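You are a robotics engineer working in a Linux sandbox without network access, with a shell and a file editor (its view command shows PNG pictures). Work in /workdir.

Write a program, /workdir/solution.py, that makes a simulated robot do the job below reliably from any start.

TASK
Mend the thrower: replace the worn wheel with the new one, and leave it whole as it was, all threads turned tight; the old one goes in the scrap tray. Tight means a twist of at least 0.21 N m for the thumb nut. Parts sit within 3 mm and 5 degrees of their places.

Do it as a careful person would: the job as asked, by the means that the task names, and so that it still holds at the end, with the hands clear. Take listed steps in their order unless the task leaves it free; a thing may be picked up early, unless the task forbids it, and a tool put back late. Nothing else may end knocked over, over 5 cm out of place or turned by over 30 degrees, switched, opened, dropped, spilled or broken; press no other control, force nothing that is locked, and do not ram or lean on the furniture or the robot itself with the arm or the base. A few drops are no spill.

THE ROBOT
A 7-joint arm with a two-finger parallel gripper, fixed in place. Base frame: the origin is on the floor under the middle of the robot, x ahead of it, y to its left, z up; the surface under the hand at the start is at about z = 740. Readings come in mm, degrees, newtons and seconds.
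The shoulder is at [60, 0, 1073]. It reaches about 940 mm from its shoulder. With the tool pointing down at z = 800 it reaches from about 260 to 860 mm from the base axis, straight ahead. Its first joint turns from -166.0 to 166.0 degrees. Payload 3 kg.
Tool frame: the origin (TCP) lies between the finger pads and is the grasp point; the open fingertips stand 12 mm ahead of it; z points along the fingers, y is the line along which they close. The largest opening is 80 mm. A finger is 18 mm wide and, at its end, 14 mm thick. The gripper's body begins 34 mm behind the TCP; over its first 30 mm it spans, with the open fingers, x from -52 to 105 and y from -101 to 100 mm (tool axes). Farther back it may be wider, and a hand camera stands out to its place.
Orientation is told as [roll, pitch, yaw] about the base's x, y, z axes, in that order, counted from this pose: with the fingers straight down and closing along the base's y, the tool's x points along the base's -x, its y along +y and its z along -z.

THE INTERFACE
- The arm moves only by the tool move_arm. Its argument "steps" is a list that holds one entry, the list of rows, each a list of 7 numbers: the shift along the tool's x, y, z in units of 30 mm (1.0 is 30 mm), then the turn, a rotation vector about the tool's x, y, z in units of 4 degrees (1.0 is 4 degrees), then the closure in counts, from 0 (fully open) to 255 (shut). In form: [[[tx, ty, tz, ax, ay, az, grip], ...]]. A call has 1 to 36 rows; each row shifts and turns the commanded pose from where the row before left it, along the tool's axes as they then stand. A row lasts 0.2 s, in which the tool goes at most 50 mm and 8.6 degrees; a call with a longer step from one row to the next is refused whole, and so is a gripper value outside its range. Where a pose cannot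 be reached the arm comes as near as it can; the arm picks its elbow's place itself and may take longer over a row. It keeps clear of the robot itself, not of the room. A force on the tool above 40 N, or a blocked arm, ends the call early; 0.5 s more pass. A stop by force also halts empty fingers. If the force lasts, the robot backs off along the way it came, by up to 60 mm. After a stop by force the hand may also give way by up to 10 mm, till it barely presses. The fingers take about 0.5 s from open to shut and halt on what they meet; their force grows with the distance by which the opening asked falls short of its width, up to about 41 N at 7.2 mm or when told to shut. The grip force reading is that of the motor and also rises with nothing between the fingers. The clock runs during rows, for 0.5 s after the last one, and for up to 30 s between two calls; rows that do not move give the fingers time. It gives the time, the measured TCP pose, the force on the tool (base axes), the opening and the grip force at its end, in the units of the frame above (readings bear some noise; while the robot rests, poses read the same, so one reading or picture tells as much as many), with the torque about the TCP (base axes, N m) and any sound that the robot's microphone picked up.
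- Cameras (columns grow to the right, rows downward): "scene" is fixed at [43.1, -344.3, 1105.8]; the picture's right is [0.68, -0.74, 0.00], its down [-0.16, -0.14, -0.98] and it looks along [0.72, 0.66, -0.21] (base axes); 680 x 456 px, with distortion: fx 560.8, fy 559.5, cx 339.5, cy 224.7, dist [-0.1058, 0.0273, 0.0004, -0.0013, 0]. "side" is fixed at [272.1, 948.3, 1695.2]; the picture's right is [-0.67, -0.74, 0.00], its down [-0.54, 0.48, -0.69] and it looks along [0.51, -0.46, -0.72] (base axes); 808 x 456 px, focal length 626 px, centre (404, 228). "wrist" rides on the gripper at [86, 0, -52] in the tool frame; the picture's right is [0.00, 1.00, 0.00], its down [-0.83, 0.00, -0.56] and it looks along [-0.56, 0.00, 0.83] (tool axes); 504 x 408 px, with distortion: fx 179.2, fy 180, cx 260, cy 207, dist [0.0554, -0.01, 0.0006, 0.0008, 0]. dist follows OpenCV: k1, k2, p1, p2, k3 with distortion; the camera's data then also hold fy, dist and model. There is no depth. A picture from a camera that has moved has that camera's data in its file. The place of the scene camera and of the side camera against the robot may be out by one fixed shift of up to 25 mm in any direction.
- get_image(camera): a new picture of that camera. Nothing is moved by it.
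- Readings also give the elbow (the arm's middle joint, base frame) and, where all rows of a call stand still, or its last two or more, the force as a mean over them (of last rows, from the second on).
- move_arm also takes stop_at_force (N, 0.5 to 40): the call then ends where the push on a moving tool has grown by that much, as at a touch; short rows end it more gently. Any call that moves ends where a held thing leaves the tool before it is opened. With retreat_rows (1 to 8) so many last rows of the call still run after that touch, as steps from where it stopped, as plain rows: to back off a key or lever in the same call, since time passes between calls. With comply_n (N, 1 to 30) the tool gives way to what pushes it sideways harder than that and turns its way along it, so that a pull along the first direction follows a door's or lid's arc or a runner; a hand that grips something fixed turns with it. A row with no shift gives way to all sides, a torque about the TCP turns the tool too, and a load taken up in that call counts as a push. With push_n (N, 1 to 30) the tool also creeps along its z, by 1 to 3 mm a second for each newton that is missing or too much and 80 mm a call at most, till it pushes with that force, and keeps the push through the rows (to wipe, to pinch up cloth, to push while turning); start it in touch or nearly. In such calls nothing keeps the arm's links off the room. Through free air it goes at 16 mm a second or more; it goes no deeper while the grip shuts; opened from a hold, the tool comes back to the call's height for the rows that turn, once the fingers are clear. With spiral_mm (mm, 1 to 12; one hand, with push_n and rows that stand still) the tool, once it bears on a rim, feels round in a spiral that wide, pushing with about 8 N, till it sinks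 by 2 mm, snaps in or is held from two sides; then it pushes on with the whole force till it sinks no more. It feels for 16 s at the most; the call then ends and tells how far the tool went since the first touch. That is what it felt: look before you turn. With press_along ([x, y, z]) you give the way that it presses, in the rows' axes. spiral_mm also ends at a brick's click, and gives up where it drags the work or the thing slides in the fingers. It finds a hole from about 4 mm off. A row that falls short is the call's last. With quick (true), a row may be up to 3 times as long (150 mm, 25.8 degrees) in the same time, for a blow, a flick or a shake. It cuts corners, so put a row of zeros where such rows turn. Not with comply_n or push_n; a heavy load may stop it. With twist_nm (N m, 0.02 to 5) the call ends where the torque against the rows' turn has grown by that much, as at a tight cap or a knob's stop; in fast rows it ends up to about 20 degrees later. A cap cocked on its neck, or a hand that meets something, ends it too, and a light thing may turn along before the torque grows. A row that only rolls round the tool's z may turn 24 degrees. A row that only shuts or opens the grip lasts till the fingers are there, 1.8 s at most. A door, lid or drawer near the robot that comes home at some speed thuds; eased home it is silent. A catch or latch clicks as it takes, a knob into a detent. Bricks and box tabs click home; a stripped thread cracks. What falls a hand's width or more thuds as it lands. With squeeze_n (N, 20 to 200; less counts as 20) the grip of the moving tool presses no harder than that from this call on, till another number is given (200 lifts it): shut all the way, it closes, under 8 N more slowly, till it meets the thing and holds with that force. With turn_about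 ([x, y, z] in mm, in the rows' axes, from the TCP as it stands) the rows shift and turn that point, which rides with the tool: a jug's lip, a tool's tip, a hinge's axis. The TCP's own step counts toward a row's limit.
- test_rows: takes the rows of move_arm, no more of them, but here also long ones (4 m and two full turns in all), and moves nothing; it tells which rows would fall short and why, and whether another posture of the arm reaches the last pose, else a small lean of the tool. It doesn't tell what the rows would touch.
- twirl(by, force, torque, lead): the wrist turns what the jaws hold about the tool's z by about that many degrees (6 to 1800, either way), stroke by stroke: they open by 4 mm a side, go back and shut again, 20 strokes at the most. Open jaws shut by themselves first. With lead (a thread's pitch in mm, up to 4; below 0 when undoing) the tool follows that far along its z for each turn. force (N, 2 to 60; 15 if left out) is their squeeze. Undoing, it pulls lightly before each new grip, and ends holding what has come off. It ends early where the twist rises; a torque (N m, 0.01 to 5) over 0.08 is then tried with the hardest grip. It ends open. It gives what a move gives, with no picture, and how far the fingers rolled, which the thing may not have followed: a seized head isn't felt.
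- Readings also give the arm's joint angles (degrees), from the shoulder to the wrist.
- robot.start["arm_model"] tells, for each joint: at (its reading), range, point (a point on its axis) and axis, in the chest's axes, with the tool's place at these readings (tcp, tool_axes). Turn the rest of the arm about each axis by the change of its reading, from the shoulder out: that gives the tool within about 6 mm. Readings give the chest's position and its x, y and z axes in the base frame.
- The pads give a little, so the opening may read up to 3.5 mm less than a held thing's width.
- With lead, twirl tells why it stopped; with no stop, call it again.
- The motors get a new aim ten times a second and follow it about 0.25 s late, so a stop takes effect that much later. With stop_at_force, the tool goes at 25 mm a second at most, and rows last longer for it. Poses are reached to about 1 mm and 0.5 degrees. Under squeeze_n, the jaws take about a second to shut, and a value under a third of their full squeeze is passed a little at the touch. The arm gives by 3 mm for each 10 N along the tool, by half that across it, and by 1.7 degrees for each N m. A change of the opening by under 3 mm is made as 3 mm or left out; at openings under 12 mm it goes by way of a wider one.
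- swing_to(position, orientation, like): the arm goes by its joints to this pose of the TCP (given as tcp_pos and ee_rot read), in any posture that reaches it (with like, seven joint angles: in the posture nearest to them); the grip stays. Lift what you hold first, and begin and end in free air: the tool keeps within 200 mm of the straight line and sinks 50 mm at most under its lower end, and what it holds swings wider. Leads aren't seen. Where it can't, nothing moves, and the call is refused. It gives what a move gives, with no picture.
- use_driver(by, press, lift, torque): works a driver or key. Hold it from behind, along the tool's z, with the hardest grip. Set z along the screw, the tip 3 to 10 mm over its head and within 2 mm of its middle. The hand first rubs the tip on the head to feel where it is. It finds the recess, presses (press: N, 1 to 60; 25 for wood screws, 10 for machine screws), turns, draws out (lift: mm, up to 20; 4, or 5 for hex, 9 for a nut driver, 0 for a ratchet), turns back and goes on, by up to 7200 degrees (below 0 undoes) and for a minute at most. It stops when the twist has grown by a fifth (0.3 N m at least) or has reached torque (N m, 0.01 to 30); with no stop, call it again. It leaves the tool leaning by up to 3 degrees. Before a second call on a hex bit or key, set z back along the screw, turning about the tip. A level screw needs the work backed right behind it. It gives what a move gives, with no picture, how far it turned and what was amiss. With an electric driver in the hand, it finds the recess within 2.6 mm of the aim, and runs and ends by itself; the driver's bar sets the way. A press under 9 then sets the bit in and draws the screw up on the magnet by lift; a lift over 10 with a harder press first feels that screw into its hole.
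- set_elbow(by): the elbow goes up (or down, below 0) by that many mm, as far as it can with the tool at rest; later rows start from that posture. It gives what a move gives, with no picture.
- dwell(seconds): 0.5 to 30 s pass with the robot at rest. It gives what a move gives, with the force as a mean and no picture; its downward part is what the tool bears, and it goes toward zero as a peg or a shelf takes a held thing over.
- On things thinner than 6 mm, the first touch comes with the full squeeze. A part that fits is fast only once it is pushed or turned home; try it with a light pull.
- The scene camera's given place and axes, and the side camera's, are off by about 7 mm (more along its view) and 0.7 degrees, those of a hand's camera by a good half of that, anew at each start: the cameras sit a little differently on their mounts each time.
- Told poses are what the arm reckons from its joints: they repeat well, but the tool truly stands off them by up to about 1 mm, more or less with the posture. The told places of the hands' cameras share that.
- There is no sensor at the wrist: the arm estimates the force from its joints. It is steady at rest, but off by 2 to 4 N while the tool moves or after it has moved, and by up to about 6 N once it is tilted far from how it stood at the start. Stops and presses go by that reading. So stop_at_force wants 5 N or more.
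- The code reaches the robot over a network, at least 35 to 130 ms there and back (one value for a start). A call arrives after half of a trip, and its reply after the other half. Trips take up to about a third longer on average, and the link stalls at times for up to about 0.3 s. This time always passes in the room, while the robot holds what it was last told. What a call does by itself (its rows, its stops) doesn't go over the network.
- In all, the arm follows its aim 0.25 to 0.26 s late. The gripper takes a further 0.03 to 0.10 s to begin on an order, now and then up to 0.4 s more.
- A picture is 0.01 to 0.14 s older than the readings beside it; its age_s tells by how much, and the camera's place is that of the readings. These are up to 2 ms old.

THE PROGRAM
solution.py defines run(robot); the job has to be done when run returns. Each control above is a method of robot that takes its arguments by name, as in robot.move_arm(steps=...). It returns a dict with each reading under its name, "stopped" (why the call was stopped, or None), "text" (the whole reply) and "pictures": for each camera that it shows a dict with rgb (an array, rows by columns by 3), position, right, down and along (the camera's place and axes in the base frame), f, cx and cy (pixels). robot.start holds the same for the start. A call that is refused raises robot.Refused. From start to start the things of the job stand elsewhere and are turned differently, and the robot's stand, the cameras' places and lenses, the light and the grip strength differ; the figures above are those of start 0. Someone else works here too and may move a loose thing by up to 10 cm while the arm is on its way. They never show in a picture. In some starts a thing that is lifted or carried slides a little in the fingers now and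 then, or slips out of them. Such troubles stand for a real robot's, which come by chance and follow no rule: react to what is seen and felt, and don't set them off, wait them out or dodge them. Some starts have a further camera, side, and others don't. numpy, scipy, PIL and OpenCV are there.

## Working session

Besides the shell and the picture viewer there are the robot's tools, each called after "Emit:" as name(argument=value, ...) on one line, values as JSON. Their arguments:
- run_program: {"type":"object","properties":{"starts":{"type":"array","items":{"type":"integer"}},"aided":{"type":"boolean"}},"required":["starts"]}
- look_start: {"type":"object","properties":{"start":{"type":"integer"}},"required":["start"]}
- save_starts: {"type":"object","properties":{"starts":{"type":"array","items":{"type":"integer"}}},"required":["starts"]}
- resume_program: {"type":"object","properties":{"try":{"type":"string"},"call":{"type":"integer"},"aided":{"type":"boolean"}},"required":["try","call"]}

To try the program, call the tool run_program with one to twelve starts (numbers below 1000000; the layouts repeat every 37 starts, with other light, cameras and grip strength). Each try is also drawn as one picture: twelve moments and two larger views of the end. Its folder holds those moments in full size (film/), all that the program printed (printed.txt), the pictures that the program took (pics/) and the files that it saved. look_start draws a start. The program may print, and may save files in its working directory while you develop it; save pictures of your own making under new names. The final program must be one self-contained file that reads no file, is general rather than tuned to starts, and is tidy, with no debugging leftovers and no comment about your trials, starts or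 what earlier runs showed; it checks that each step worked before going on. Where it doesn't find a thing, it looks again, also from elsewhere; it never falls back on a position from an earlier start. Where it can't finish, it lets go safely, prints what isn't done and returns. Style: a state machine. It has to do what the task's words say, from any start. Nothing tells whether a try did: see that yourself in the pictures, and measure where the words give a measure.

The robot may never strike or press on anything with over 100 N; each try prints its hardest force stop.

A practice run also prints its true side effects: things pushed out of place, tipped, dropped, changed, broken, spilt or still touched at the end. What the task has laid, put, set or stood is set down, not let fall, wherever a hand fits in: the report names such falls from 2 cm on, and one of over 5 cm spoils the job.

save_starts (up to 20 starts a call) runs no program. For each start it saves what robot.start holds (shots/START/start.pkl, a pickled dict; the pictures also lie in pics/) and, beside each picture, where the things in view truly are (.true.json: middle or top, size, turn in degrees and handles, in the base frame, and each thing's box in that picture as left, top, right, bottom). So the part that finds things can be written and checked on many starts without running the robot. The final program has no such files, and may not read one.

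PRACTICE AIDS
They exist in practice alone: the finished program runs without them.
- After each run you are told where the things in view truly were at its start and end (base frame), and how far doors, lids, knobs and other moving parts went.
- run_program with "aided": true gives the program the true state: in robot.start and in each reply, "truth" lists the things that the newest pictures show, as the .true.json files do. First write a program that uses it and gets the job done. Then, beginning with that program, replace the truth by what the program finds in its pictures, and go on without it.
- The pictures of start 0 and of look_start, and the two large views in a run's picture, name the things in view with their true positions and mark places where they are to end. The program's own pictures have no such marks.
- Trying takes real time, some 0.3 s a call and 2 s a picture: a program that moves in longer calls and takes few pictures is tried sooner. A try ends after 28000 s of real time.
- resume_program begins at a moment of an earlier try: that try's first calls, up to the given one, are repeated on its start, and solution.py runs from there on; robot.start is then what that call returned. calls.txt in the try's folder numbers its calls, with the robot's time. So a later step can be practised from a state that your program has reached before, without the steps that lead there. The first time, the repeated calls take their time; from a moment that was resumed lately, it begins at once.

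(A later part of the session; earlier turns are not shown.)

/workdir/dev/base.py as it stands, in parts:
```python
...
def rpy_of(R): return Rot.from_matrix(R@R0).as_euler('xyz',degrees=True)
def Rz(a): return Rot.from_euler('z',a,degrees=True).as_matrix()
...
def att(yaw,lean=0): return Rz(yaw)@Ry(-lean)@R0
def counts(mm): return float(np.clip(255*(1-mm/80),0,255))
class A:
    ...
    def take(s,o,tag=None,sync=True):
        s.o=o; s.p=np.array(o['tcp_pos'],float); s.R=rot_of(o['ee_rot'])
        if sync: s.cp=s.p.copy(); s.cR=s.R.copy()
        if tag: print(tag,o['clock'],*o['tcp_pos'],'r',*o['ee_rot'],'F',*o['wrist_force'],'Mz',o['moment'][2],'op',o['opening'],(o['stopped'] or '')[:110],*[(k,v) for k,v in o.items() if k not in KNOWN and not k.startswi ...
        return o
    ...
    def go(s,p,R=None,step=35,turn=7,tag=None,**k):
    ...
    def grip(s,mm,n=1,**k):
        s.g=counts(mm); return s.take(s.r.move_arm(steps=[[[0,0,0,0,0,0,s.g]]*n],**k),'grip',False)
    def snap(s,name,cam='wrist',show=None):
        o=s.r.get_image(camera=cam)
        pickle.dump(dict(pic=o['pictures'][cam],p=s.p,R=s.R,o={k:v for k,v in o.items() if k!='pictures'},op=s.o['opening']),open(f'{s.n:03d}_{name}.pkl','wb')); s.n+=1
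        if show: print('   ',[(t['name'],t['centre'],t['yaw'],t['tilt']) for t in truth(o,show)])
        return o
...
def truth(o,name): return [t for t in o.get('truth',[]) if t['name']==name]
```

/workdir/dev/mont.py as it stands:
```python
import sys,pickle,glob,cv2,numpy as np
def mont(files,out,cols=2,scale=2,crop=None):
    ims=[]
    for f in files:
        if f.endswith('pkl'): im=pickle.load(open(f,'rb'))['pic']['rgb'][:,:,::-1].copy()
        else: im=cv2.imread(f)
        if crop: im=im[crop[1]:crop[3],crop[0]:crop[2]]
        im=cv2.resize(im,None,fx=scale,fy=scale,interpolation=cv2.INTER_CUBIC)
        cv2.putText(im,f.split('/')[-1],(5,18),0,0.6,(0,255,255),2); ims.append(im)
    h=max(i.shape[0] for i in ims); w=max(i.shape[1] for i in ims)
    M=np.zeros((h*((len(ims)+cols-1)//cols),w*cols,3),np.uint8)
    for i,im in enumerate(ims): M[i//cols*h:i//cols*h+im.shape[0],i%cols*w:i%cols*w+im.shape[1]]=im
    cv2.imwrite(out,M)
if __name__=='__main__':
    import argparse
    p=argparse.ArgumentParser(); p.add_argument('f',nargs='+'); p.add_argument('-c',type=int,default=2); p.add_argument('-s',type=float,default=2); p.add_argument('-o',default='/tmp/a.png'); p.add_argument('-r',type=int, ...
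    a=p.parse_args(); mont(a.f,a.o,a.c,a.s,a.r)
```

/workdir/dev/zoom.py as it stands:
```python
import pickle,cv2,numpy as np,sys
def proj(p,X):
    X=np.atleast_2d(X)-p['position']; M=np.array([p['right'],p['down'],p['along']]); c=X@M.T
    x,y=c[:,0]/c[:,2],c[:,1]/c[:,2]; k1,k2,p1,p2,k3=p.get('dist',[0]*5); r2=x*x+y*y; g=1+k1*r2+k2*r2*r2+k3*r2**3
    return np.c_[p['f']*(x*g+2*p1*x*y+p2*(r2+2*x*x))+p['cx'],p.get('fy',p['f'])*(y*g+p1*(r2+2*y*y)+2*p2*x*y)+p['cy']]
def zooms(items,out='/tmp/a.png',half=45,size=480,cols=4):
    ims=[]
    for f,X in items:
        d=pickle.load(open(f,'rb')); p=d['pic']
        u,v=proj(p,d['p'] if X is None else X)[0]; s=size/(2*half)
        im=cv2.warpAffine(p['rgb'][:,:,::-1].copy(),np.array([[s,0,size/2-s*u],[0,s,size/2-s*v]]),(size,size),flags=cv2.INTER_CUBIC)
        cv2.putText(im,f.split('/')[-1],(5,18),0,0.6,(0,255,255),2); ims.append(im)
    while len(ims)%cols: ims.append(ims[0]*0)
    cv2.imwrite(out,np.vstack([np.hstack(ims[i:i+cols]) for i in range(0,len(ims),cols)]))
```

```bash
cd /workdir; head -36 runs/008*/printed.txt | grep -v ^grip| cut -c1-170; tail -1 runs/008*/calls.txt
```

```text
roll 630.0 681.0 327.8 877.1 r 0.2 0.3 179.6 F -1.7 0.2 2.6 Mz -0.32 op 28.9 
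roll 634.3 681.1 327.8 876.5 r -0.3 -0.4 -89.6 F -0.5 -0.6 1.1 Mz 0.2 op 28.9 
    [('thumb nut', [481.0, 401.0, 752.0], 89.0, 0), ('thumb nut', [681.0, 328.0, 872.0], -179.0, 0)]
pull 635.1 681.0 327.8 876.6 r -0.2 -0.3 -90.0 F 3.3 1.2 -8.5 Mz 0.16 op 28.9 
roll 644.5 681.0 327.8 876.4 r 0.3 0.3 105.3 F -1.2 0.1 1.5 Mz -0.03 op 28.9 stopped in row 5: the torque grew by the amount asked; the commanded pose is now the measured
    [('thumb nut', [481.0, 401.0, 752.0], 89.0, 0), ('thumb nut', [681.0, 328.0, 872.0], 106.0, 0)]
roll 647.6 680.7 328.4 876.3 r 0.2 -0.6 -159.6 F -1.5 -0.6 1.9 Mz 0.08 op 41.8 
roll 649.7 681.3 327.8 876.3 r 0.1 -0.3 -170.1 F -2.7 -1.1 1.8 Mz 0.01 op 28.5 
roll 650.5 681.3 327.8 876.3 r 0.3 -0.1 179.8 F -1.2 0.2 2.3 Mz -0.01 op 28.5 
roll 651.2 681.3 327.7 876.3 r 0.2 -0.1 169.8 F -1.9 -0.4 0.4 Mz -0.01 op 28.5 
roll 652.0 681.3 327.7 876.2 r 0.2 -0.1 159.7 F -1.4 -0.6 0.6 Mz 0.07 op 28.5 
roll 652.7 681.3 327.6 876.2 r 0.2 -0.1 149.7 F -1.5 0.0 -1.0 Mz -0.04 op 28.5 
roll 653.5 681.3 327.6 876.2 r 0.3 0.3 140.1 F -0.7 0.2 0.2 Mz -0.02 op 28.5 
roll 654.2 681.2 327.5 876.2 r 0.2 0.2 129.7 F -0.9 -1.3 1.1 Mz 0.01 op 28.5 
roll 654.9 681.2 327.5 876.1 r 0.2 0.3 119.8 F 0.0 -2.7 2.9 Mz -0.12 op 28.5 
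roll 655.7 681.1 327.5 876.1 r 0.2 0.3 109.9 F -1.0 -1.0 2.1 Mz -0.13 op 28.5 
roll 656.4 681.1 327.4 876.1 r 0.2 0.2 99.8 F 0.2 -2.0 0.9 Mz -0.18 op 28.5 
roll 657.2 681.0 327.4 876.0 r 0.2 0.2 89.7 F 2.3 -3.7 1.7 Mz -0.19 op 28.5 
roll 658.0 681.0 327.4 876.0 r 0.1 0.2 79.9 F -1.1 -1.8 0.8 Mz -0.17 op 28.5 
roll 658.7 681.0 327.5 876.0 r 0.2 0.3 69.9 F -4.7 -3.0 1.7 Mz 0.0 op 28.5 
roll 659.5 680.9 327.5 876.0 r 0.2 0.3 59.8 F -4.0 -3.9 0.0 Mz 0.07 op 28.5 
roll 660.2 680.9 327.5 875.9 r 0.1 0.5 49.9 F -4.7 -4.0 1.3 Mz 0.11 op 28.5 
roll 661.0 680.8 327.6 875.9 r 0.0 0.6 39.9 F -4.5 -3.3 2.4 Mz 0.13 op 28.5 
roll 661.7 680.8 327.6 875.9 r -0.1 0.5 29.7 F -3.8 -5.0 1.9 Mz 0.11 op 28.5 
roll 662.5 680.8 327.7 875.9 r -0.2 0.5 19.8 F -4.7 -2.6 1.5 Mz 0.05 op 28.5 
roll 663.3 680.8 327.7 875.8 r -0.2 0.5 9.7 F -3.7 -3.1 0.2 Mz 0.0 op 28.5 
roll 664.1 680.8 327.8 875.8 r -0.3 0.5 -0.2 F -4.6 -2.9 1.5 Mz -0.05 op 28.5 
roll 665.7 680.8 327.8 875.8 r -0.4 0.4 -10.0 F -0.8 -1.7 2.5 Mz -0.02 op 28.5 
roll 666.4 680.8 327.8 875.8 r -0.4 0.2 -19.9 F -0.5 0.3 0.7 Mz 0.02 op 28.5 
roll 667.9 680.8 327.9 875.8 r -0.5 0.2 -30.0 F -0.6 -2.2 2.1 Mz -0.06 op 28.5 
roll 668.6 680.9 327.9 875.8 r -0.6 0.0 -40.0 F -0.9 -1.1 -0.9 Mz -0.03 op 28.5 
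roll 669.4 681.0 327.9 875.7 r -0.6 0.0 -49.9 F -0.9 -1.0 -1.7 Mz 0.04 op 28.5 
308 669.5 s get_image
```

```bash
cd /workdir/dev; cat > e7.py <<'E'
def roll(a,deg,step=24,dz=0,tag='roll',**k):
    n=int(np.ceil(abs(deg)/step))
    rows=([[0,0,dz/30,0,0,0,a.g]] if dz else [])+[[0,0,0,0,0,deg/n/4,a.g]]*n
    cp=a.cp-[0,0,dz]; cR=Rz(-deg)@a.cR
    o=a.take(a.r.move_arm(steps=[rows],**k),tag)
    if not o['stopped']: a.cp=cp; a.cR=cR
    return o
def back(a):
    a.g=counts(42); a.go([681,328,a.p[2]]); y=rpy_of(a.cR)[2]; y=y+360 if y<-100 else y
    roll(a,-(200-y),tag=None); a.g=255; a.take(a.r.move_arm(steps=[[[0,0,0,0,0,0,255]]]),None,False)
def run(robot):
    a=A(robot); a.g=255
    for i in range(4):
        back(a); roll(a,270,dz=1); a.snap('n',show='thumb nut')
E
cat base.py e7.py > ../solution.py; sed -i "s/for t in truth(o,show)\])/for t in truth(o,show) if np.linalg.norm(np.array(t['centre'])-s.p)<80])/" base.py; cat base.py e7.py > ../solution.py
```

```text
(no output)
```

Emit:
resume_program(try="008_start2", call=308, aided=true)

```text
start 2: the program ran to its end; ended at 704 s after 20 calls; force stops 0; side effects: thrower nut1 is still touched; picture: runs/009_start2/film.png
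truly, at the start (base frame, mm): new wheel middle [624.0, 135.0, 754.0], turned 54.0 degrees; blue hood middle [625.0, 400.0, 831.0], turned -90.0 degrees; thumb nut middle [681.0, 472.0, 867.0], turned -90.0 degrees; thumb nut middle [681.0, 328.0, 867.0], turned -90.0 degrees; thrower scrap top [715.0, -20.0, 744.0], turned -90.0 degrees
truly, at the end (base frame, mm): blue hood middle [626.0, 400.0, 831.0], turned -90.0 degrees; thumb nut middle [481.0, 401.0, 752.0], turned 89.0 degrees; thumb nut middle [681.0, 328.0, 868.0], turned -145.0 degrees; worn wheel middle [715.0, -21.0, 758.0], turned -90.0 degrees; thrower scrap top [715.0, -20.0, 744.0], turned -90.0 degrees; scrap tray middle [715.0, -20.0, 755.0], turned -90.0 degrees; tennis ball middle [940.0, 0.0, 776.0], turned -90.0 degrees; ball thrower leaflet middle [882.0, 721.0, 873.0], turned -95.0 degrees
roll 678.7 680.8 327.8 875.0 r -0.2 -0.1 -70.4 F -1.5 -1.9 0.2 Mz -0.06 op 28.9 
    [('thumb nut', [681.0, 328.0, 871.0], -54.0, 0)]
roll 687.1 681.1 327.9 874.7 r -0.2 -0.2 -70.4 F -1.7 -0.3 0.2 Mz 0.01 op 28.5 
    [('thumb nut', [681.0, 328.0, 870.0], 35.0, 0)]
roll 695.8 681.2 327.5 874.2 r -0.2 -0.4 -70.2 F -0.5 -1.9 1.8 Mz 0.07 op 28.5 
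    [('thumb nut', [681.0, 328.0, 869.0], 125.0, 0)]
roll 704.2 680.9 327.8 874.0 r -0.1 -0.2 -70.0 F -0.3 -2.3 1.1 Mz -0.09 op 28.5 
    [('thumb nut', [681.0, 328.0, 868.0], -145.0, 0)]
```

```bash
cd /workdir; tail -1 runs/009*/calls.txt
```

```text
328 704.2 s get_image
```

```bash
cd /workdir/dev; python3 - <<'E'
s=open('e7.py').read()
s=s[:s.index('def run')]+'''
def run(robot):
    a=A(robot); a.g=255
    back(a); roll(a,200,dz=1); a.snap('n',show='thumb nut')
    back(a)
    for i in range(18):
        roll(a,10,step=10,tag=None); o=a.o
        t=[t for t in truth(a.snap('n'),'thumb nut') if t['centre'][2]>800][0]
        print(o['ee_rot'],o['moment'],o['tcp_pos'][2],o['opening'],o['grasp_force'],t['yaw'],o.get('heard'))
    print('hard'); a.grip(0,squeeze_n=200)
    for i in range(10):
        roll(a,10,step=10,tag=None); o=a.o
        t=[t for t in truth(a.snap('n'),'thumb nut') if t['centre'][2]>800][0]
        print(o['ee_rot'],o['moment'],o['tcp_pos'][2],o['opening'],o['grasp_force'],t['yaw'],o.get('heard'))
'''
open('e8.py','w').write(s)
E
cat base.py e8.py > ../solution.py
```

```text
(no output)
```

Emit:
resume_program(try="009_start2", call=328, aided=true)

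```text
start 2: the program ran to its end; ended at 740 s after 65 calls; force stops 0; side effects: thrower nut1 is still touched; picture: runs/010_start2/film.png
truly, at the start (base frame, mm): new wheel middle [624.0, 135.0, 754.0], turned 54.0 degrees; blue hood middle [625.0, 400.0, 831.0], turned -90.0 degrees; thumb nut middle [681.0, 472.0, 867.0], turned -90.0 degrees; thumb nut middle [681.0, 328.0, 867.0], turned -90.0 degrees; thrower scrap top [715.0, -20.0, 744.0], turned -90.0 degrees
truly, at the end (base frame, mm): new wheel middle [600.0, 343.0, 809.0], turned -90.0 degrees; blue hood middle [626.0, 400.0, 831.0], turned -90.0 degrees; thumb nut middle [481.0, 401.0, 752.0], turned 89.0 degrees; thumb nut middle [681.0, 328.0, 867.0], turned 94.0 degrees; worn wheel middle [715.0, -21.0, 758.0], turned -90.0 degrees; thrower scrap top [715.0, -20.0, 744.0], turned -90.0 degrees; scrap tray middle [715.0, -20.0, 755.0], turned -90.0 degrees; tennis ball middle [940.0, 0.0, 776.0], turned -90.0 degrees; ball thrower leaflet middle [882.0, 721.0, 873.0], turned -95.0 degrees
roll 711.8 680.6 327.4 872.9 r 0.1 0.4 -0.5 F -3.3 -2.2 2.2 Mz -0.01 op 28.5 
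    [('thumb nut', [681.0, 328.0, 868.0], 15.0, 0)]
[0.3, -0.3, -170.3] [0.03, -0.25, 0.05] 872.8 28.5 18.8 4.0 None
[0.3, -0.3, 179.6] [0.02, -0.31, 0.04] 872.8 28.5 18.2 -6.0 None
[0.3, -0.3, 169.9] [-0.05, -0.2, -0.06] 872.8 28.5 18.5 -16.0 None
[0.3, -0.1, 159.7] [0.03, -0.06, -0.02] 872.8 28.5 18.1 -26.0 None
[0.3, -0.1, 149.9] [-0.06, -0.2, 0.08] 872.7 28.5 18.7 -36.0 None
[0.3, -0.1, 139.9] [0.04, -0.25, 0.01] 872.7 28.5 18.6 -46.0 None
[0.4, 0.2, 129.7] [-0.05, -0.12, 0.05] 872.7 28.5 18.5 -56.0 None
[0.4, 0.2, 120.1] [0.25, -0.28, -0.02] 872.8 28.5 18.3 -65.0 None
[0.4, 0.2, 109.9] [0.11, -0.19, 0.06] 872.7 28.5 18.3 -76.0 None
[0.4, 0.2, 99.9] [0.02, -0.15, 0.07] 872.7 28.5 19.0 -86.0 None
[0.4, 0.3, 89.9] [0.11, -0.12, -0.01] 872.7 28.5 18.4 -96.0 None
[0.3, 0.4, 79.9] [-0.13, 0.06, -0.01] 872.6 28.5 18.7 -106.0 None
[0.3, 0.7, 69.6] [-0.03, -0.07, -0.02] 872.6 28.5 18.6 -116.0 None
[0.2, 0.5, 59.9] [0.02, -0.08, -0.08] 872.6 28.5 18.8 -126.0 None
[0.1, 0.3, 49.8] [0.06, -0.24, -0.08] 872.6 28.5 18.8 -136.0 None
[0.0, 0.4, 39.9] [0.08, -0.3, 0.0] 872.5 28.5 18.5 -146.0 None
[-0.1, 0.5, 30.0] [0.2, 0.0, 0.09] 872.6 28.5 18.6 -156.0 None
[-0.1, 0.5, 19.7] [0.03, 0.11, 0.11] 872.6 28.5 18.7 -166.0 None
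hard
grip 731.9 680.6 327.5 872.6 r -0.1 0.5 19.6 F -3.3 -1.9 2.2 Mz 0.14 op 28.1 
[-0.1, 0.5, 9.7] [0.3, -0.23, 0.05] 872.5 28.1 40.7 -176.0 None
[-0.2, 0.5, -0.4] [0.17, -0.12, 0.02] 872.5 28.1 40.2 174.0 None
[-0.3, 0.5, -10.3] [0.41, -0.19, 0.04] 872.5 28.1 39.8 164.0 None
[-0.4, 0.4, -20.3] [0.25, -0.13, 0.01] 872.5 28.1 40.3 154.0 None
[-0.5, 0.2, -30.4] [0.15, -0.24, 0.0] 872.4 28.1 39.7 144.0 None
[-0.5, 0.2, -40.3] [0.01, -0.27, 0.0] 872.4 28.1 40.6 134.0 None
[-0.5, 0.1, -50.0] [0.04, -0.23, -0.08] 872.4 28.1 40.6 124.0 None
[-0.5, 0.0, -60.1] [-0.08, -0.33, 0.01] 872.4 28.1 40.4 114.0 None
[-0.5, -0.1, -70.1] [0.07, -0.2, 0.09] 872.3 28.1 40.1 104.0 None
[-0.4, -0.2, -79.9] [-0.04, 0.37, 0.04] 872.3 28.1 40.2 94.0 None
```

```bash
cd /workdir/dev; python3 - <<'E'
s=open('e7.py').read()
s=s[:s.index('def run')]+'''
def run(robot):
    a=A(robot); a.g=255
    a.grip(0,squeeze_n=20)
    back(a); a.snap('n',show='thumb nut')
    for i in range(28):
        roll(a,10,step=10,tag=None); o=a.o
        t=[t for t in truth(a.snap('n'),'thumb nut') if t['centre'][2]>800][0]
        print(o['ee_rot'],o['moment'],o['tcp_pos'][2],o['opening'],o['grasp_force'],t['yaw'],t['centre'][2],o.get('heard'))
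'''
open('e8.py','w').write(s)
E
cat base.py e8.py > ../solution.py; tail -1 ../runs/010*/calls.txt
```

```text
393 740.0 s get_image
```

Emit:
resume_program(try="010_start2", call=393, aided=true)

```text
start 2: the program ran to its end; ended at 769 s after 61 calls; force stops 0; side effects: thrower nut1 is still touched; picture: runs/011_start2/film.png
truly, at the start (base frame, mm): new wheel middle [624.0, 135.0, 754.0], turned 54.0 degrees; blue hood middle [625.0, 400.0, 831.0], turned -90.0 degrees; thumb nut middle [681.0, 472.0, 867.0], turned -90.0 degrees; thumb nut middle [681.0, 328.0, 867.0], turned -90.0 degrees; thrower scrap top [715.0, -20.0, 744.0], turned -90.0 degrees
truly, at the end (base frame, mm): new wheel middle [600.0, 343.0, 809.0], turned -90.0 degrees; blue hood middle [626.0, 400.0, 831.0], turned -90.0 degrees; thumb nut middle [481.0, 401.0, 752.0], turned 89.0 degrees; thumb nut middle [681.0, 328.0, 867.0], turned 78.0 degrees; worn wheel middle [715.0, -21.0, 758.0], turned -90.0 degrees; thrower scrap top [715.0, -20.0, 744.0], turned -90.0 degrees; scrap tray middle [715.0, -20.0, 755.0], turned -90.0 degrees; tennis ball middle [940.0, 0.0, 776.0], turned -90.0 degrees; ball thrower leaflet middle [882.0, 721.0, 873.0], turned -95.0 degrees
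grip 741.2 680.9 328.1 872.2 r -0.4 -0.3 -80.2 F -2.7 -2.2 1.6 Mz 0.03 op 28.5 
    [('thumb nut', [681.0, 328.0, 867.0], 94.0, 0)]
[0.5, -0.3, -169.9] [0.28, -0.1, 0.11] 872.9 28.5 18.8 86.0 867.0 None
[0.4, -0.4, -179.7] [0.37, -0.11, 0.18] 873.0 28.5 18.7 82.0 867.0 None
[0.4, -0.4, 170.2] [-0.13, -0.14, 0.38] 873.0 28.9 19.1 80.0 867.0 None
[0.6, 0.1, 160.1] [-0.21, -0.22, 0.24] 873.0 28.5 18.5 80.0 867.0 None
[0.5, 0.1, 150.0] [0.13, -0.45, 0.25] 872.9 28.9 18.7 80.0 867.0 None
[0.5, 0.1, 140.4] [-0.05, -0.34, 0.19] 873.1 28.5 18.5 80.0 867.0 None
[0.5, 0.0, 130.1] [-0.17, -0.29, 0.24] 873.1 28.9 18.9 80.0 867.0 None
[0.6, 0.0, 120.3] [-0.03, -0.17, 0.3] 873.1 28.9 18.7 80.0 867.0 None
[0.3, 0.4, 110.3] [-0.02, -0.17, 0.19] 872.8 28.5 18.5 80.0 867.0 None
[0.5, 0.4, 100.2] [0.05, -0.34, 0.16] 872.9 28.5 18.4 79.0 867.0 None
[0.2, 0.1, 90.1] [0.01, -0.44, 0.12] 872.9 28.5 18.5 79.0 867.0 None
[0.0, 0.6, 80.0] [-0.08, -0.03, 0.22] 872.8 28.9 18.9 79.0 867.0 None
[0.0, 0.6, 70.2] [-0.11, -0.19, 0.2] 873.0 28.5 18.3 79.0 867.0 None
[-0.1, 0.2, 60.0] [0.21, -0.29, 0.12] 873.0 28.9 19.0 79.0 867.0 None
[-0.1, 0.2, 50.3] [0.15, -0.13, 0.3] 873.1 28.5 18.3 79.0 867.0 None
[-0.1, 0.2, 40.2] [-0.02, -0.19, 0.25] 873.1 28.5 19.0 79.0 867.0 None
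[-0.1, 0.2, 30.2] [-0.03, -0.16, 0.35] 873.2 28.9 19.1 79.0 867.0 None
[-0.1, 0.2, 20.1] [-0.1, -0.36, 0.16] 873.2 28.9 19.4 79.0 867.0 None
[-0.1, 0.2, 10.6] [-0.15, -0.15, 0.18] 873.2 28.9 19.1 79.0 867.0 None
[-0.4, 0.0, 0.0] [-0.06, -0.39, 0.21] 873.2 28.5 18.1 79.0 867.0 None
[-0.3, 0.0, -9.6] [-0.04, -0.25, 0.23] 873.2 28.9 18.8 79.0 867.0 None
[-0.3, 0.0, -19.8] [0.11, -0.26, 0.17] 873.2 28.5 18.2 79.0 867.0 None
[-0.3, 0.0, -29.8] [-0.09, -0.09, 0.36] 873.2 28.9 18.8 79.0 867.0 None
[-0.3, 0.0, -39.9] [0.01, -0.03, 0.24] 873.2 28.5 18.5 79.0 867.0 None
[-0.4, 0.0, -50.0] [-0.02, -0.1, 0.24] 873.2 28.9 18.7 78.0 867.0 None
[-0.5, -0.1, -59.8] [-0.03, -0.06, 0.31] 873.3 28.5 18.7 78.0 867.0 None
[-0.4, -0.2, -70.0] [0.11, 0.05, 0.13] 873.1 28.9 18.8 78.0 867.0 None
[-0.5, -0.3, -79.6] [-0.11, -0.13, 0.24] 873.1 28.9 19.0 78.0 867.0 None
```

```bash
cd /workdir/dev; python3 - <<'E'
s=open('e7.py').read()
s=s[:s.index('def run')]+'''
def run(robot):
    a=A(robot); a.g=255
    for sq in (30,200):
      a.grip(0,squeeze_n=sq)
      back(a); a.snap('n',show='thumb nut')
      for i in range(10):
        roll(a,10,step=10,tag=None); o=a.o
        t=[t for t in truth(a.snap('n'),'thumb nut') if t['centre'][2]>800][0]
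        print(o['ee_rot'],o['moment'],o['tcp_pos'][2],o['opening'],o['grasp_force'],t['yaw'],t['centre'][2],o.get('heard'))
      roll(a,170);a.snap('n',show='thumb nut')
    roll(a,-20,step=10);a.snap('n',show='thumb nut')
    roll(a,-20,step=10);a.snap('n',show='thumb nut')
    roll(a,-20,step=10);a.snap('n',show='thumb nut')
    o=a.take(robot.twirl(by=200,force=20,torque=0.3,lead=1),'twirl'); print(o['text'].split('\\n')[12:]);a.snap('n',show='thumb nut')
'''
open('e8.py','w').write(s)
E
cat base.py e8.py > ../solution.py; tail -1 ../runs/011*/calls.txt
```

```text
454 769.4 s get_image
```

Emit:
resume_program(try="011_start2", call=454, aided=true)

```text
start 2: the program ran to its end; ended at 819 s after 62 calls; force stops 0; side effects: none; picture: runs/012_start2/film.png
truly, at the start (base frame, mm): new wheel middle [624.0, 135.0, 754.0], turned 54.0 degrees; blue hood middle [625.0, 400.0, 831.0], turned -90.0 degrees; thumb nut middle [681.0, 472.0, 867.0], turned -90.0 degrees; thumb nut middle [681.0, 328.0, 867.0], turned -90.0 degrees; thrower scrap top [715.0, -20.0, 744.0], turned -90.0 degrees
truly, at the end (base frame, mm): blue hood middle [626.0, 400.0, 831.0], turned -90.0 degrees; thumb nut middle [481.0, 401.0, 752.0], turned 89.0 degrees; thumb nut middle [681.0, 328.0, 867.0], turned 81.0 degrees; worn wheel middle [715.0, -21.0, 758.0], turned -90.0 degrees; thrower scrap top [715.0, -20.0, 744.0], turned -90.0 degrees; scrap tray middle [715.0, -20.0, 755.0], turned -90.0 degrees; tennis ball middle [940.0, 0.0, 776.0], turned -90.0 degrees; ball thrower leaflet middle [882.0, 721.0, 873.0], turned -95.0 degrees
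one
[0.5, 0.0, -179.9] [0.19, -0.31, 0.25] 872.9 28.5 25.1 74.0 867.0 None
[0.6, 0.1, 170.1] [0.03, -0.18, 0.35] 873.0 28.5 24.3 74.0 867.0 None
[0.5, -0.1, 160.0] [0.22, -0.23, 0.23] 872.8 28.5 24.7 74.0 867.0 None
[0.6, -0.1, 150.2] [0.13, -0.16, 0.34] 872.9 28.5 24.3 74.0 867.0 None
[0.7, 0.0, 140.2] [0.13, -0.25, 0.33] 872.8 28.5 24.9 74.0 867.0 None
[0.3, 0.1, 130.1] [0.07, -0.19, 0.35] 872.9 28.5 24.5 74.0 867.0 None
[0.5, 0.2, 119.8] [0.06, -0.45, 0.25] 873.0 28.5 24.4 74.0 867.0 None
[0.4, 0.2, 110.1] [-0.04, -0.21, 0.36] 873.0 28.5 25.1 73.0 867.0 None
[0.4, 0.2, 99.9] [0.07, -0.16, 0.31] 872.9 28.5 24.8 73.0 867.0 None
roll 786.8 681.5 326.4 873.1 r -0.2 -0.5 -70.5 F -2.7 -5.6 2.6 Mz 0.19 op 28.5 
    [('thumb nut', [681.0, 328.0, 867.0], 72.0, 0)]
grip 788.1 681.5 326.4 873.1 r -0.3 -0.6 -70.7 F -2.6 -5.5 4.3 Mz 0.08 op 28.1 
    [('thumb nut', [681.0, 328.0, 867.0], 72.0, 0)]
[0.5, -0.3, -169.3] [-0.04, -0.28, 0.5] 873.4 28.1 40.6 65.0 867.0 None
[0.6, -0.3, -179.6] [0.06, -0.15, 0.7] 873.2 28.1 41.0 65.0 867.0 None
[0.6, -0.2, 170.8] [0.17, -0.21, 0.71] 872.9 28.1 41.6 61.0 867.0 None
[0.6, -0.2, 160.3] [0.14, -0.13, 0.47] 872.9 28.1 41.3 61.0 867.0 None
[0.4, 0.1, 150.5] [0.03, -0.06, 0.7] 872.9 28.5 40.8 60.0 867.0 None
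[0.4, 0.2, 140.6] [0.41, -0.45, 0.7] 873.1 28.1 40.9 60.0 867.0 None
[0.5, 0.3, 130.5] [-0.11, -0.21, 0.68] 872.7 28.5 41.3 60.0 867.0 None
[0.5, 0.3, 120.7] [0.36, -0.71, 0.58] 872.9 28.1 41.3 60.0 867.0 None
[0.5, 0.3, 110.4] [0.17, -0.52, 0.46] 872.8 28.5 40.9 59.0 867.0 None
[0.5, 0.2, 100.6] [0.29, -0.06, 0.54] 872.7 28.1 41.4 59.0 867.0 None
roll 804.2 680.8 327.8 873.2 r -0.2 -0.5 -70.2 F -4.5 -3.1 3.0 Mz 0.55 op 28.1 
    [('thumb nut', [681.0, 328.0, 867.0], 58.0, 0)]
roll 805.2 679.6 329.4 873.1 r -0.5 0.0 -51.6 F -7.6 -1.5 1.7 Mz -0.51 op 28.1 
    [('thumb nut', [681.0, 328.0, 867.0], 64.0, 0)]
roll 806.3 679.5 328.6 873.3 r -0.6 0.2 -31.3 F -9.6 -5.0 4.2 Mz -0.27 op 28.1 
    [('thumb nut', [681.0, 328.0, 867.0], 83.0, 0)]
roll 807.3 678.9 328.3 873.2 r -0.6 0.4 -10.9 F -10.9 -6.1 3.7 Mz 0.05 op 28.1 
    [('thumb nut', [681.0, 328.0, 867.0], 104.0, 0)]
twirl 819.0 679.7 328.6 873.3 r -0.5 0.3 -35.7 F -0.3 -1.3 0.7 Mz 0.02 op 44.8 the twist at the wrist rose to the torque asked for ('fingers rolled', 21.0) ('strokes', 2)
['stops so far: 2, the hardest at 55 N', 'fingers rolled: 21.0', 'strokes: 2', 'stopped: the twist at the wrist rose to the torque asked for']
    [('thumb nut', [681.0, 328.0, 867.0], 81.0, 0)]
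```

```bash
cd /workdir/dev; cat > e9.py <<'E'
def pick(a,x,y,z,op,yaw=0,sq=200):
    a.go([a.p[0],a.p[1],910]); a.g=counts(op); a.go([x,y,910],att(yaw)); a.go([x,y,z+25]); a.go([x,y,z],step=6); a.g=255; a.r.move_arm(steps=[[[0,0,0,0,0,0,255]]],squeeze_n=sq); a.go([x,y,910])
def spiral(a,name,push=10,mm=4):
    o=a.take(a.r.move_arm(steps=[[[0,0,0,0,0,0,a.g]]*3],push_n=push,spiral_mm=mm),'spiral'); a.snap('sp',show=name)
def run(robot):
    a=A(robot); a.g=0
    a.go([624,135,910],att(90)); a.go([624,135,910],att(174))
    pick(a,624,135,763,80,174)
    a.go([600,343,910],att(90));a.go([600,343,910],att(39)); a.go([602.5,344,870])
    a.go([602.5,344,812],step=3,stop_at_force=6); a.snap('in',show='new wheel')
    spiral(a,'new wheel')
    a.go([a.p[0],a.p[1],812],step=3,stop_at_force=6); a.snap('in',show='new wheel')
    if a.p[2]>820:
        o=a.take(a.r.move_arm(steps=[[[0,0,0,0,0,.5,a.g]]*10],push_n=6),'turn'); a.snap('in',show='new wheel')
        a.go([a.p[0],a.p[1],812],step=3,stop_at_force=6); a.snap('in',show='new wheel')
    a.grip(70); a.go([600,343,870]); a.snap('on',show='new wheel')
    pick(a,481,540,753,42,0,200); 
    a.go([600,343,910]); a.go([601,345,862])
    a.go([601,345,830],step=3,stop_at_force=6); a.snap('in',show='brass spacer')
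    spiral(a,'brass spacer')
    a.grip(42); a.go([600,343,870]); a.snap('on',show='brass spacer')
    pick(a,480,471,753.5,36,0,200); 
    a.go([600,343,910]); a.go([602,342,862])
    a.go([602,342,840],step=2,stop_at_force=6); a.snap('in',show='shaft cap')
    spiral(a,'shaft cap',30)
    a.grip(42); a.go([600,343,870]); a.snap('on',show='shaft cap')
    a.go([600,343,930]); a.go([452,129,930],att(90)); a.go([452,129,826],step=15); a.grip(0); a.go([452,129,960]); 
    a.go([613,401.5,960]); 
    a.go([613,401.5,890],step=6,stop_at_force=6)
    a.go([613,401.5,860],step=2,stop_at_force=6); a.snap('in',show='blue hood')
    spiral(a,'blue hood')
    a.grip(45); a.go([612,400,920]); a.snap('on',show='blue hood')
    pick(a,480,329,756,50,0,200)
    a.go([681,328,910]); a.go([683,329,890])
    a.go([683,329,868],step=2,stop_at_force=6); a.snap('in',show='thumb nut')
    spiral(a,'thumb nut',8)
    a.go(a.cp+[0,0,5],tag='pull'); a.snap('side','side'); a.snap('scene','scene')
E
cat base.py e9.py > ../solution.py
```

```text
(no output)
```

Emit:
resume_program(try="006_start2", call=180, aided=true)

```text
start 2: the program ran to its end; ended at 644 s after 83 calls; force stops 0; side effects: thrower nut1 is still touched; picture: runs/013_start2/film.png
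truly, at the start (base frame, mm): new wheel middle [624.0, 135.0, 754.0], turned 54.0 degrees; blue hood middle [625.0, 400.0, 831.0], turned -90.0 degrees; thumb nut middle [681.0, 472.0, 867.0], turned -90.0 degrees; thumb nut middle [681.0, 328.0, 867.0], turned -90.0 degrees; thrower scrap top [715.0, -20.0, 744.0], turned -90.0 degrees
truly, at the end (base frame, mm): blue hood middle [629.0, 403.0, 839.0], turned -91.0 degrees; thumb nut middle [481.0, 401.0, 752.0], turned 89.0 degrees; thumb nut middle [681.0, 328.0, 878.0], turned 88.0 degrees; worn wheel middle [715.0, -21.0, 758.0], turned -90.0 degrees; thrower scrap top [715.0, -20.0, 744.0], turned -90.0 degrees; scrap tray middle [715.0, -20.0, 755.0], turned -90.0 degrees; tennis ball middle [940.0, 0.0, 776.0], turned -90.0 degrees; ball thrower leaflet middle [882.0, 721.0, 873.0], turned -95.0 degrees
r 0.0 -0.1 0.0 F -1.1 -0.3 1.7 Mz -0.04 op 22.9 stopped in row 3: it sank and bears again, or is held from two sides; the commanded pose is now the measured o ('the tool went since the first touch', [-0.6, -0.7, -17.1])
    [('brass spacer', [600.0, 343.0, 828.0], -90.0, 0)]
grip 576.3 600.7 343.0 835.0 r 0.0 -0.1 0.0 F -1.2 -0.9 2.3 Mz -0.05 op 42.2 
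    [('brass spacer', [600.0, 343.0, 827.0], -90.0, 0)]
go 590.2 602.1 342.5 853.4 r 0.0 0.0 0.0 F -2.1 -1.1 -0.1 Mz 0.03 op 18.1 stopped in row 7: the force on the tool changed by as much as was asked; the commanded pose now lies on the ro
    [('shaft cap', [602.0, 343.0, 847.0], -90.0, 0)]
spiral 593.9 600.7 342.5 845.6 r 0.2 -0.4 0.0 F -5.3 -1.9 5.5 Mz -0.02 op 18.1 stopped in row 3: it sank and bears again, or is held from two sides; the commanded pose is now the measured o ('the tool went since the first touch', [-1.3, 0.0, -7.9]) ('heard', 'snap')
    [('shaft cap', [600.0, 343.0, 839.0], -90.0, 0)]
grip 595.3 600.6 342.5 845.5 r 0.2 -0.4 0.0 F -1.6 -0.5 1.5 Mz -0.02 op 42.2 
    [('shaft cap', [600.0, 343.0, 839.0], -90.0, 0)]
grip 603.1 452.3 128.5 824.7 r 0.0 0.1 89.8 F -2.5 -0.5 4.2 Mz -0.04 op 15.2 
go 610.3 613.8 402.2 889.2 r 0.0 0.1 89.8 F -2.7 1.6 -0.4 Mz 0.12 op 15.2 
go 612.4 613.6 402.5 880.4 r -0.6 0.1 89.7 F -2.0 -1.2 -0.6 Mz 0.07 op 15.2 stopped in row 8: the force on the tool changed by as much as was asked; the commanded pose now lies on the ro
    [('blue hood', [629.0, 403.0, 844.0], -90.0, 1)]
spiral 619.1 611.9 401.1 874.6 r -2.8 -2.1 88.4 F -2.2 -1.1 -1.3 Mz -0.01 op 15.2 stopped in row 3: it sank and bears again, or is held from two sides; the commanded pose is now the measured o ('the tool went since the first touch', [-2.4, -1.8, -5.8])
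    [('blue hood', [628.0, 403.0, 839.0], -92.0, 4)]
grip 620.0 611.9 401.2 874.6 r -2.9 -2.1 88.4 F -1.3 -0.7 -0.1 Mz -0.03 op 45.1 
    []
go 635.2 683.4 329.5 880.6 r -0.1 -0.2 0.2 F -1.1 -0.9 1.1 Mz 0.04 op 28.9 stopped in row 8: the force on the tool changed by as much as was asked; the commanded pose now lies on the ro
    [('thumb nut', [683.0, 329.0, 877.0], 88.0, 0)]
spiral 642.6 680.9 327.7 876.7 r 0.0 -0.5 0.0 F 0.3 0.0 1.1 Mz 0.07 op 28.9 stopped in row 3: it sank and bears again, or is held from two sides; the commanded pose is now the measured o ('the tool went since the first touch', [-2.5, -1.8, -4.0])
    [('thumb nut', [681.0, 328.0, 873.0], 88.0, 0)]
pull 643.6 680.9 327.7 882.4 r 0.0 -0.5 0.0 F -0.2 -1.1 0.4 Mz 0.06 op 28.9
```

```bash
cd /workdir; head -26 runs/013*/printed.txt | cut -c1-330 | sed 's/stopped in row.*//'
```

```text
go 545.7 602.7 344.0 862.9 r 0.2 -0.2 38.8 F -1.7 -0.9 1.8 Mz 0.17 op 55.5 
    [('new wheel', [603.0, 344.0, 855.0], -81.0, 0)]
spiral 551.0 599.9 341.2 842.6 r 0.3 -0.3 38.8 F -0.5 -0.5 2.2 Mz 0.12 op 55.5 
    [('new wheel', [600.0, 341.0, 835.0], -81.0, 0)]
go 552.2 599.7 341.1 842.6 r 0.3 -0.3 38.8 F -1.7 -1.0 2.9 Mz 0.11 op 55.5 
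    [('new wheel', [600.0, 341.0, 835.0], -81.0, 0)]
turn 554.8 600.2 342.2 838.2 r 0.7 -0.1 18.8 F 0.0 3.7 2.8 Mz 0.09 op 55.5 
    [('new wheel', [600.0, 343.0, 831.0], -101.0, 1)]
go 556.3 600.1 342.5 830.5 r 0.5 0.1 18.9 F -1.4 -0.2 0.6 Mz 0.05 op 55.5 
    [('new wheel', [600.0, 343.0, 823.0], -101.0, 1)]
grip 557.3 600.0 340.9 831.6 r 0.5 0.1 18.9 F -1.8 -1.9 1.7 Mz -0.03 op 69.6 
    [('new wheel', [600.0, 343.0, 809.0], -93.0, 0)]
go 571.7 601.4 343.8 852.0 r -0.1 -0.3 0.0 F -1.4 -0.9 2.3 Mz 0.06 op 22.9 
    [('brass spacer', [601.0, 344.0, 845.0], -90.0, 0)]
spiral 574.8 600.6 343.1 834.9 r 0.0 -0.1 0.0 F -1.1 -0.3 1.7 Mz -0.04 op 22.9 
    [('brass spacer', [600.0, 343.0, 828.0], -90.0, 0)]
grip 576.3 600.7 343.0 835.0 r 0.0 -0.1 0.0 F -1.2 -0.9 2.3 Mz -0.05 op 42.2 
    [('brass spacer', [600.0, 343.0, 827.0], -90.0, 0)]
go 590.2 602.1 342.5 853.4 r 0.0 0.0 0.0 F -2.1 -1.1 -0.1 Mz 0.03 op 18.1 
    [('shaft cap', [602.0, 343.0, 847.0], -90.0, 0)]
spiral 593.9 600.7 342.5 845.6 r 0.2 -0.4 0.0 F -5.3 -1.9 5.5 Mz -0.02 op 18.1 
    [('shaft cap', [600.0, 343.0, 839.0], -90.0, 0)]
grip 595.3 600.6 342.5 845.5 r 0.2 -0.4 0.0 F -1.6 -0.5 1.5 Mz -0.02 op 42.2 
    [('shaft cap', [600.0, 343.0, 839.0], -90.0, 0)]
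grip 603.1 452.3 128.5 824.7 r 0.0 0.1 89.8 F -2.5 -0.5 4.2 Mz -0.04 op 15.2 
go 610.3 613.8 402.2 889.2 r 0.0 0.1 89.8 F -2.7 1.6 -0.4 Mz 0.12 op 15.2 
```

```bash
cd /workdir/dev; cat > ortho.py <<'E'
from zoom import *
def ortho(p,c,z,half,res):
    n=int(2*half/res); g=(np.arange(n)-n/2+.5)*res
    X,Y=np.meshgrid(c[0]-g,c[1]-g,indexing='ij')
    uv=proj(p,np.c_[X.ravel(),Y.ravel(),np.full(n*n,z)]).astype(np.float32)
    return cv2.remap(p['rgb'][:,:,::-1].copy(),uv[:,0].reshape(n,n),uv[:,1].reshape(n,n),cv2.INTER_CUBIC)
E
python3 -c "
from ortho import *
ims=[]
for f in ['003_start2/000_over','004_start2/008_handle']:
    d=pickle.load(open('../runs/'+f+'.pkl','rb')); im=ortho(d['pic'],(625,400),855,120,.25)
    for k in range(0,961,80): im[k:k+1,::4]=0; im[::4,k:k+1]=0
    ims.append(im); p=d['pic']; print(d['R'].T@(p['position']-d['p']), d['R'].T@p['along'],d['R'].T@p['right'])
cv2.imwrite('/tmp/a.png',np.hstack(ims))
"; python3 mont.py ../runs/013_start2/*side.pkl ../runs/013_start2/*scene.pkl -s 1.3 -o /tmp/b.png
```

```text
[ 86.58975266   0.11037892 -51.34922151] [-5.63842355e-01 -3.58500597e-04  8.25919052e-01] [-9.02791155e-04  1.00000127e+00 -1.46904033e-04]
[ 86.91350287  -0.16520695 -51.35266035] [-0.56116846 -0.00203496  0.82767862] [-0.00143933  1.00000672  0.00159319]
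```

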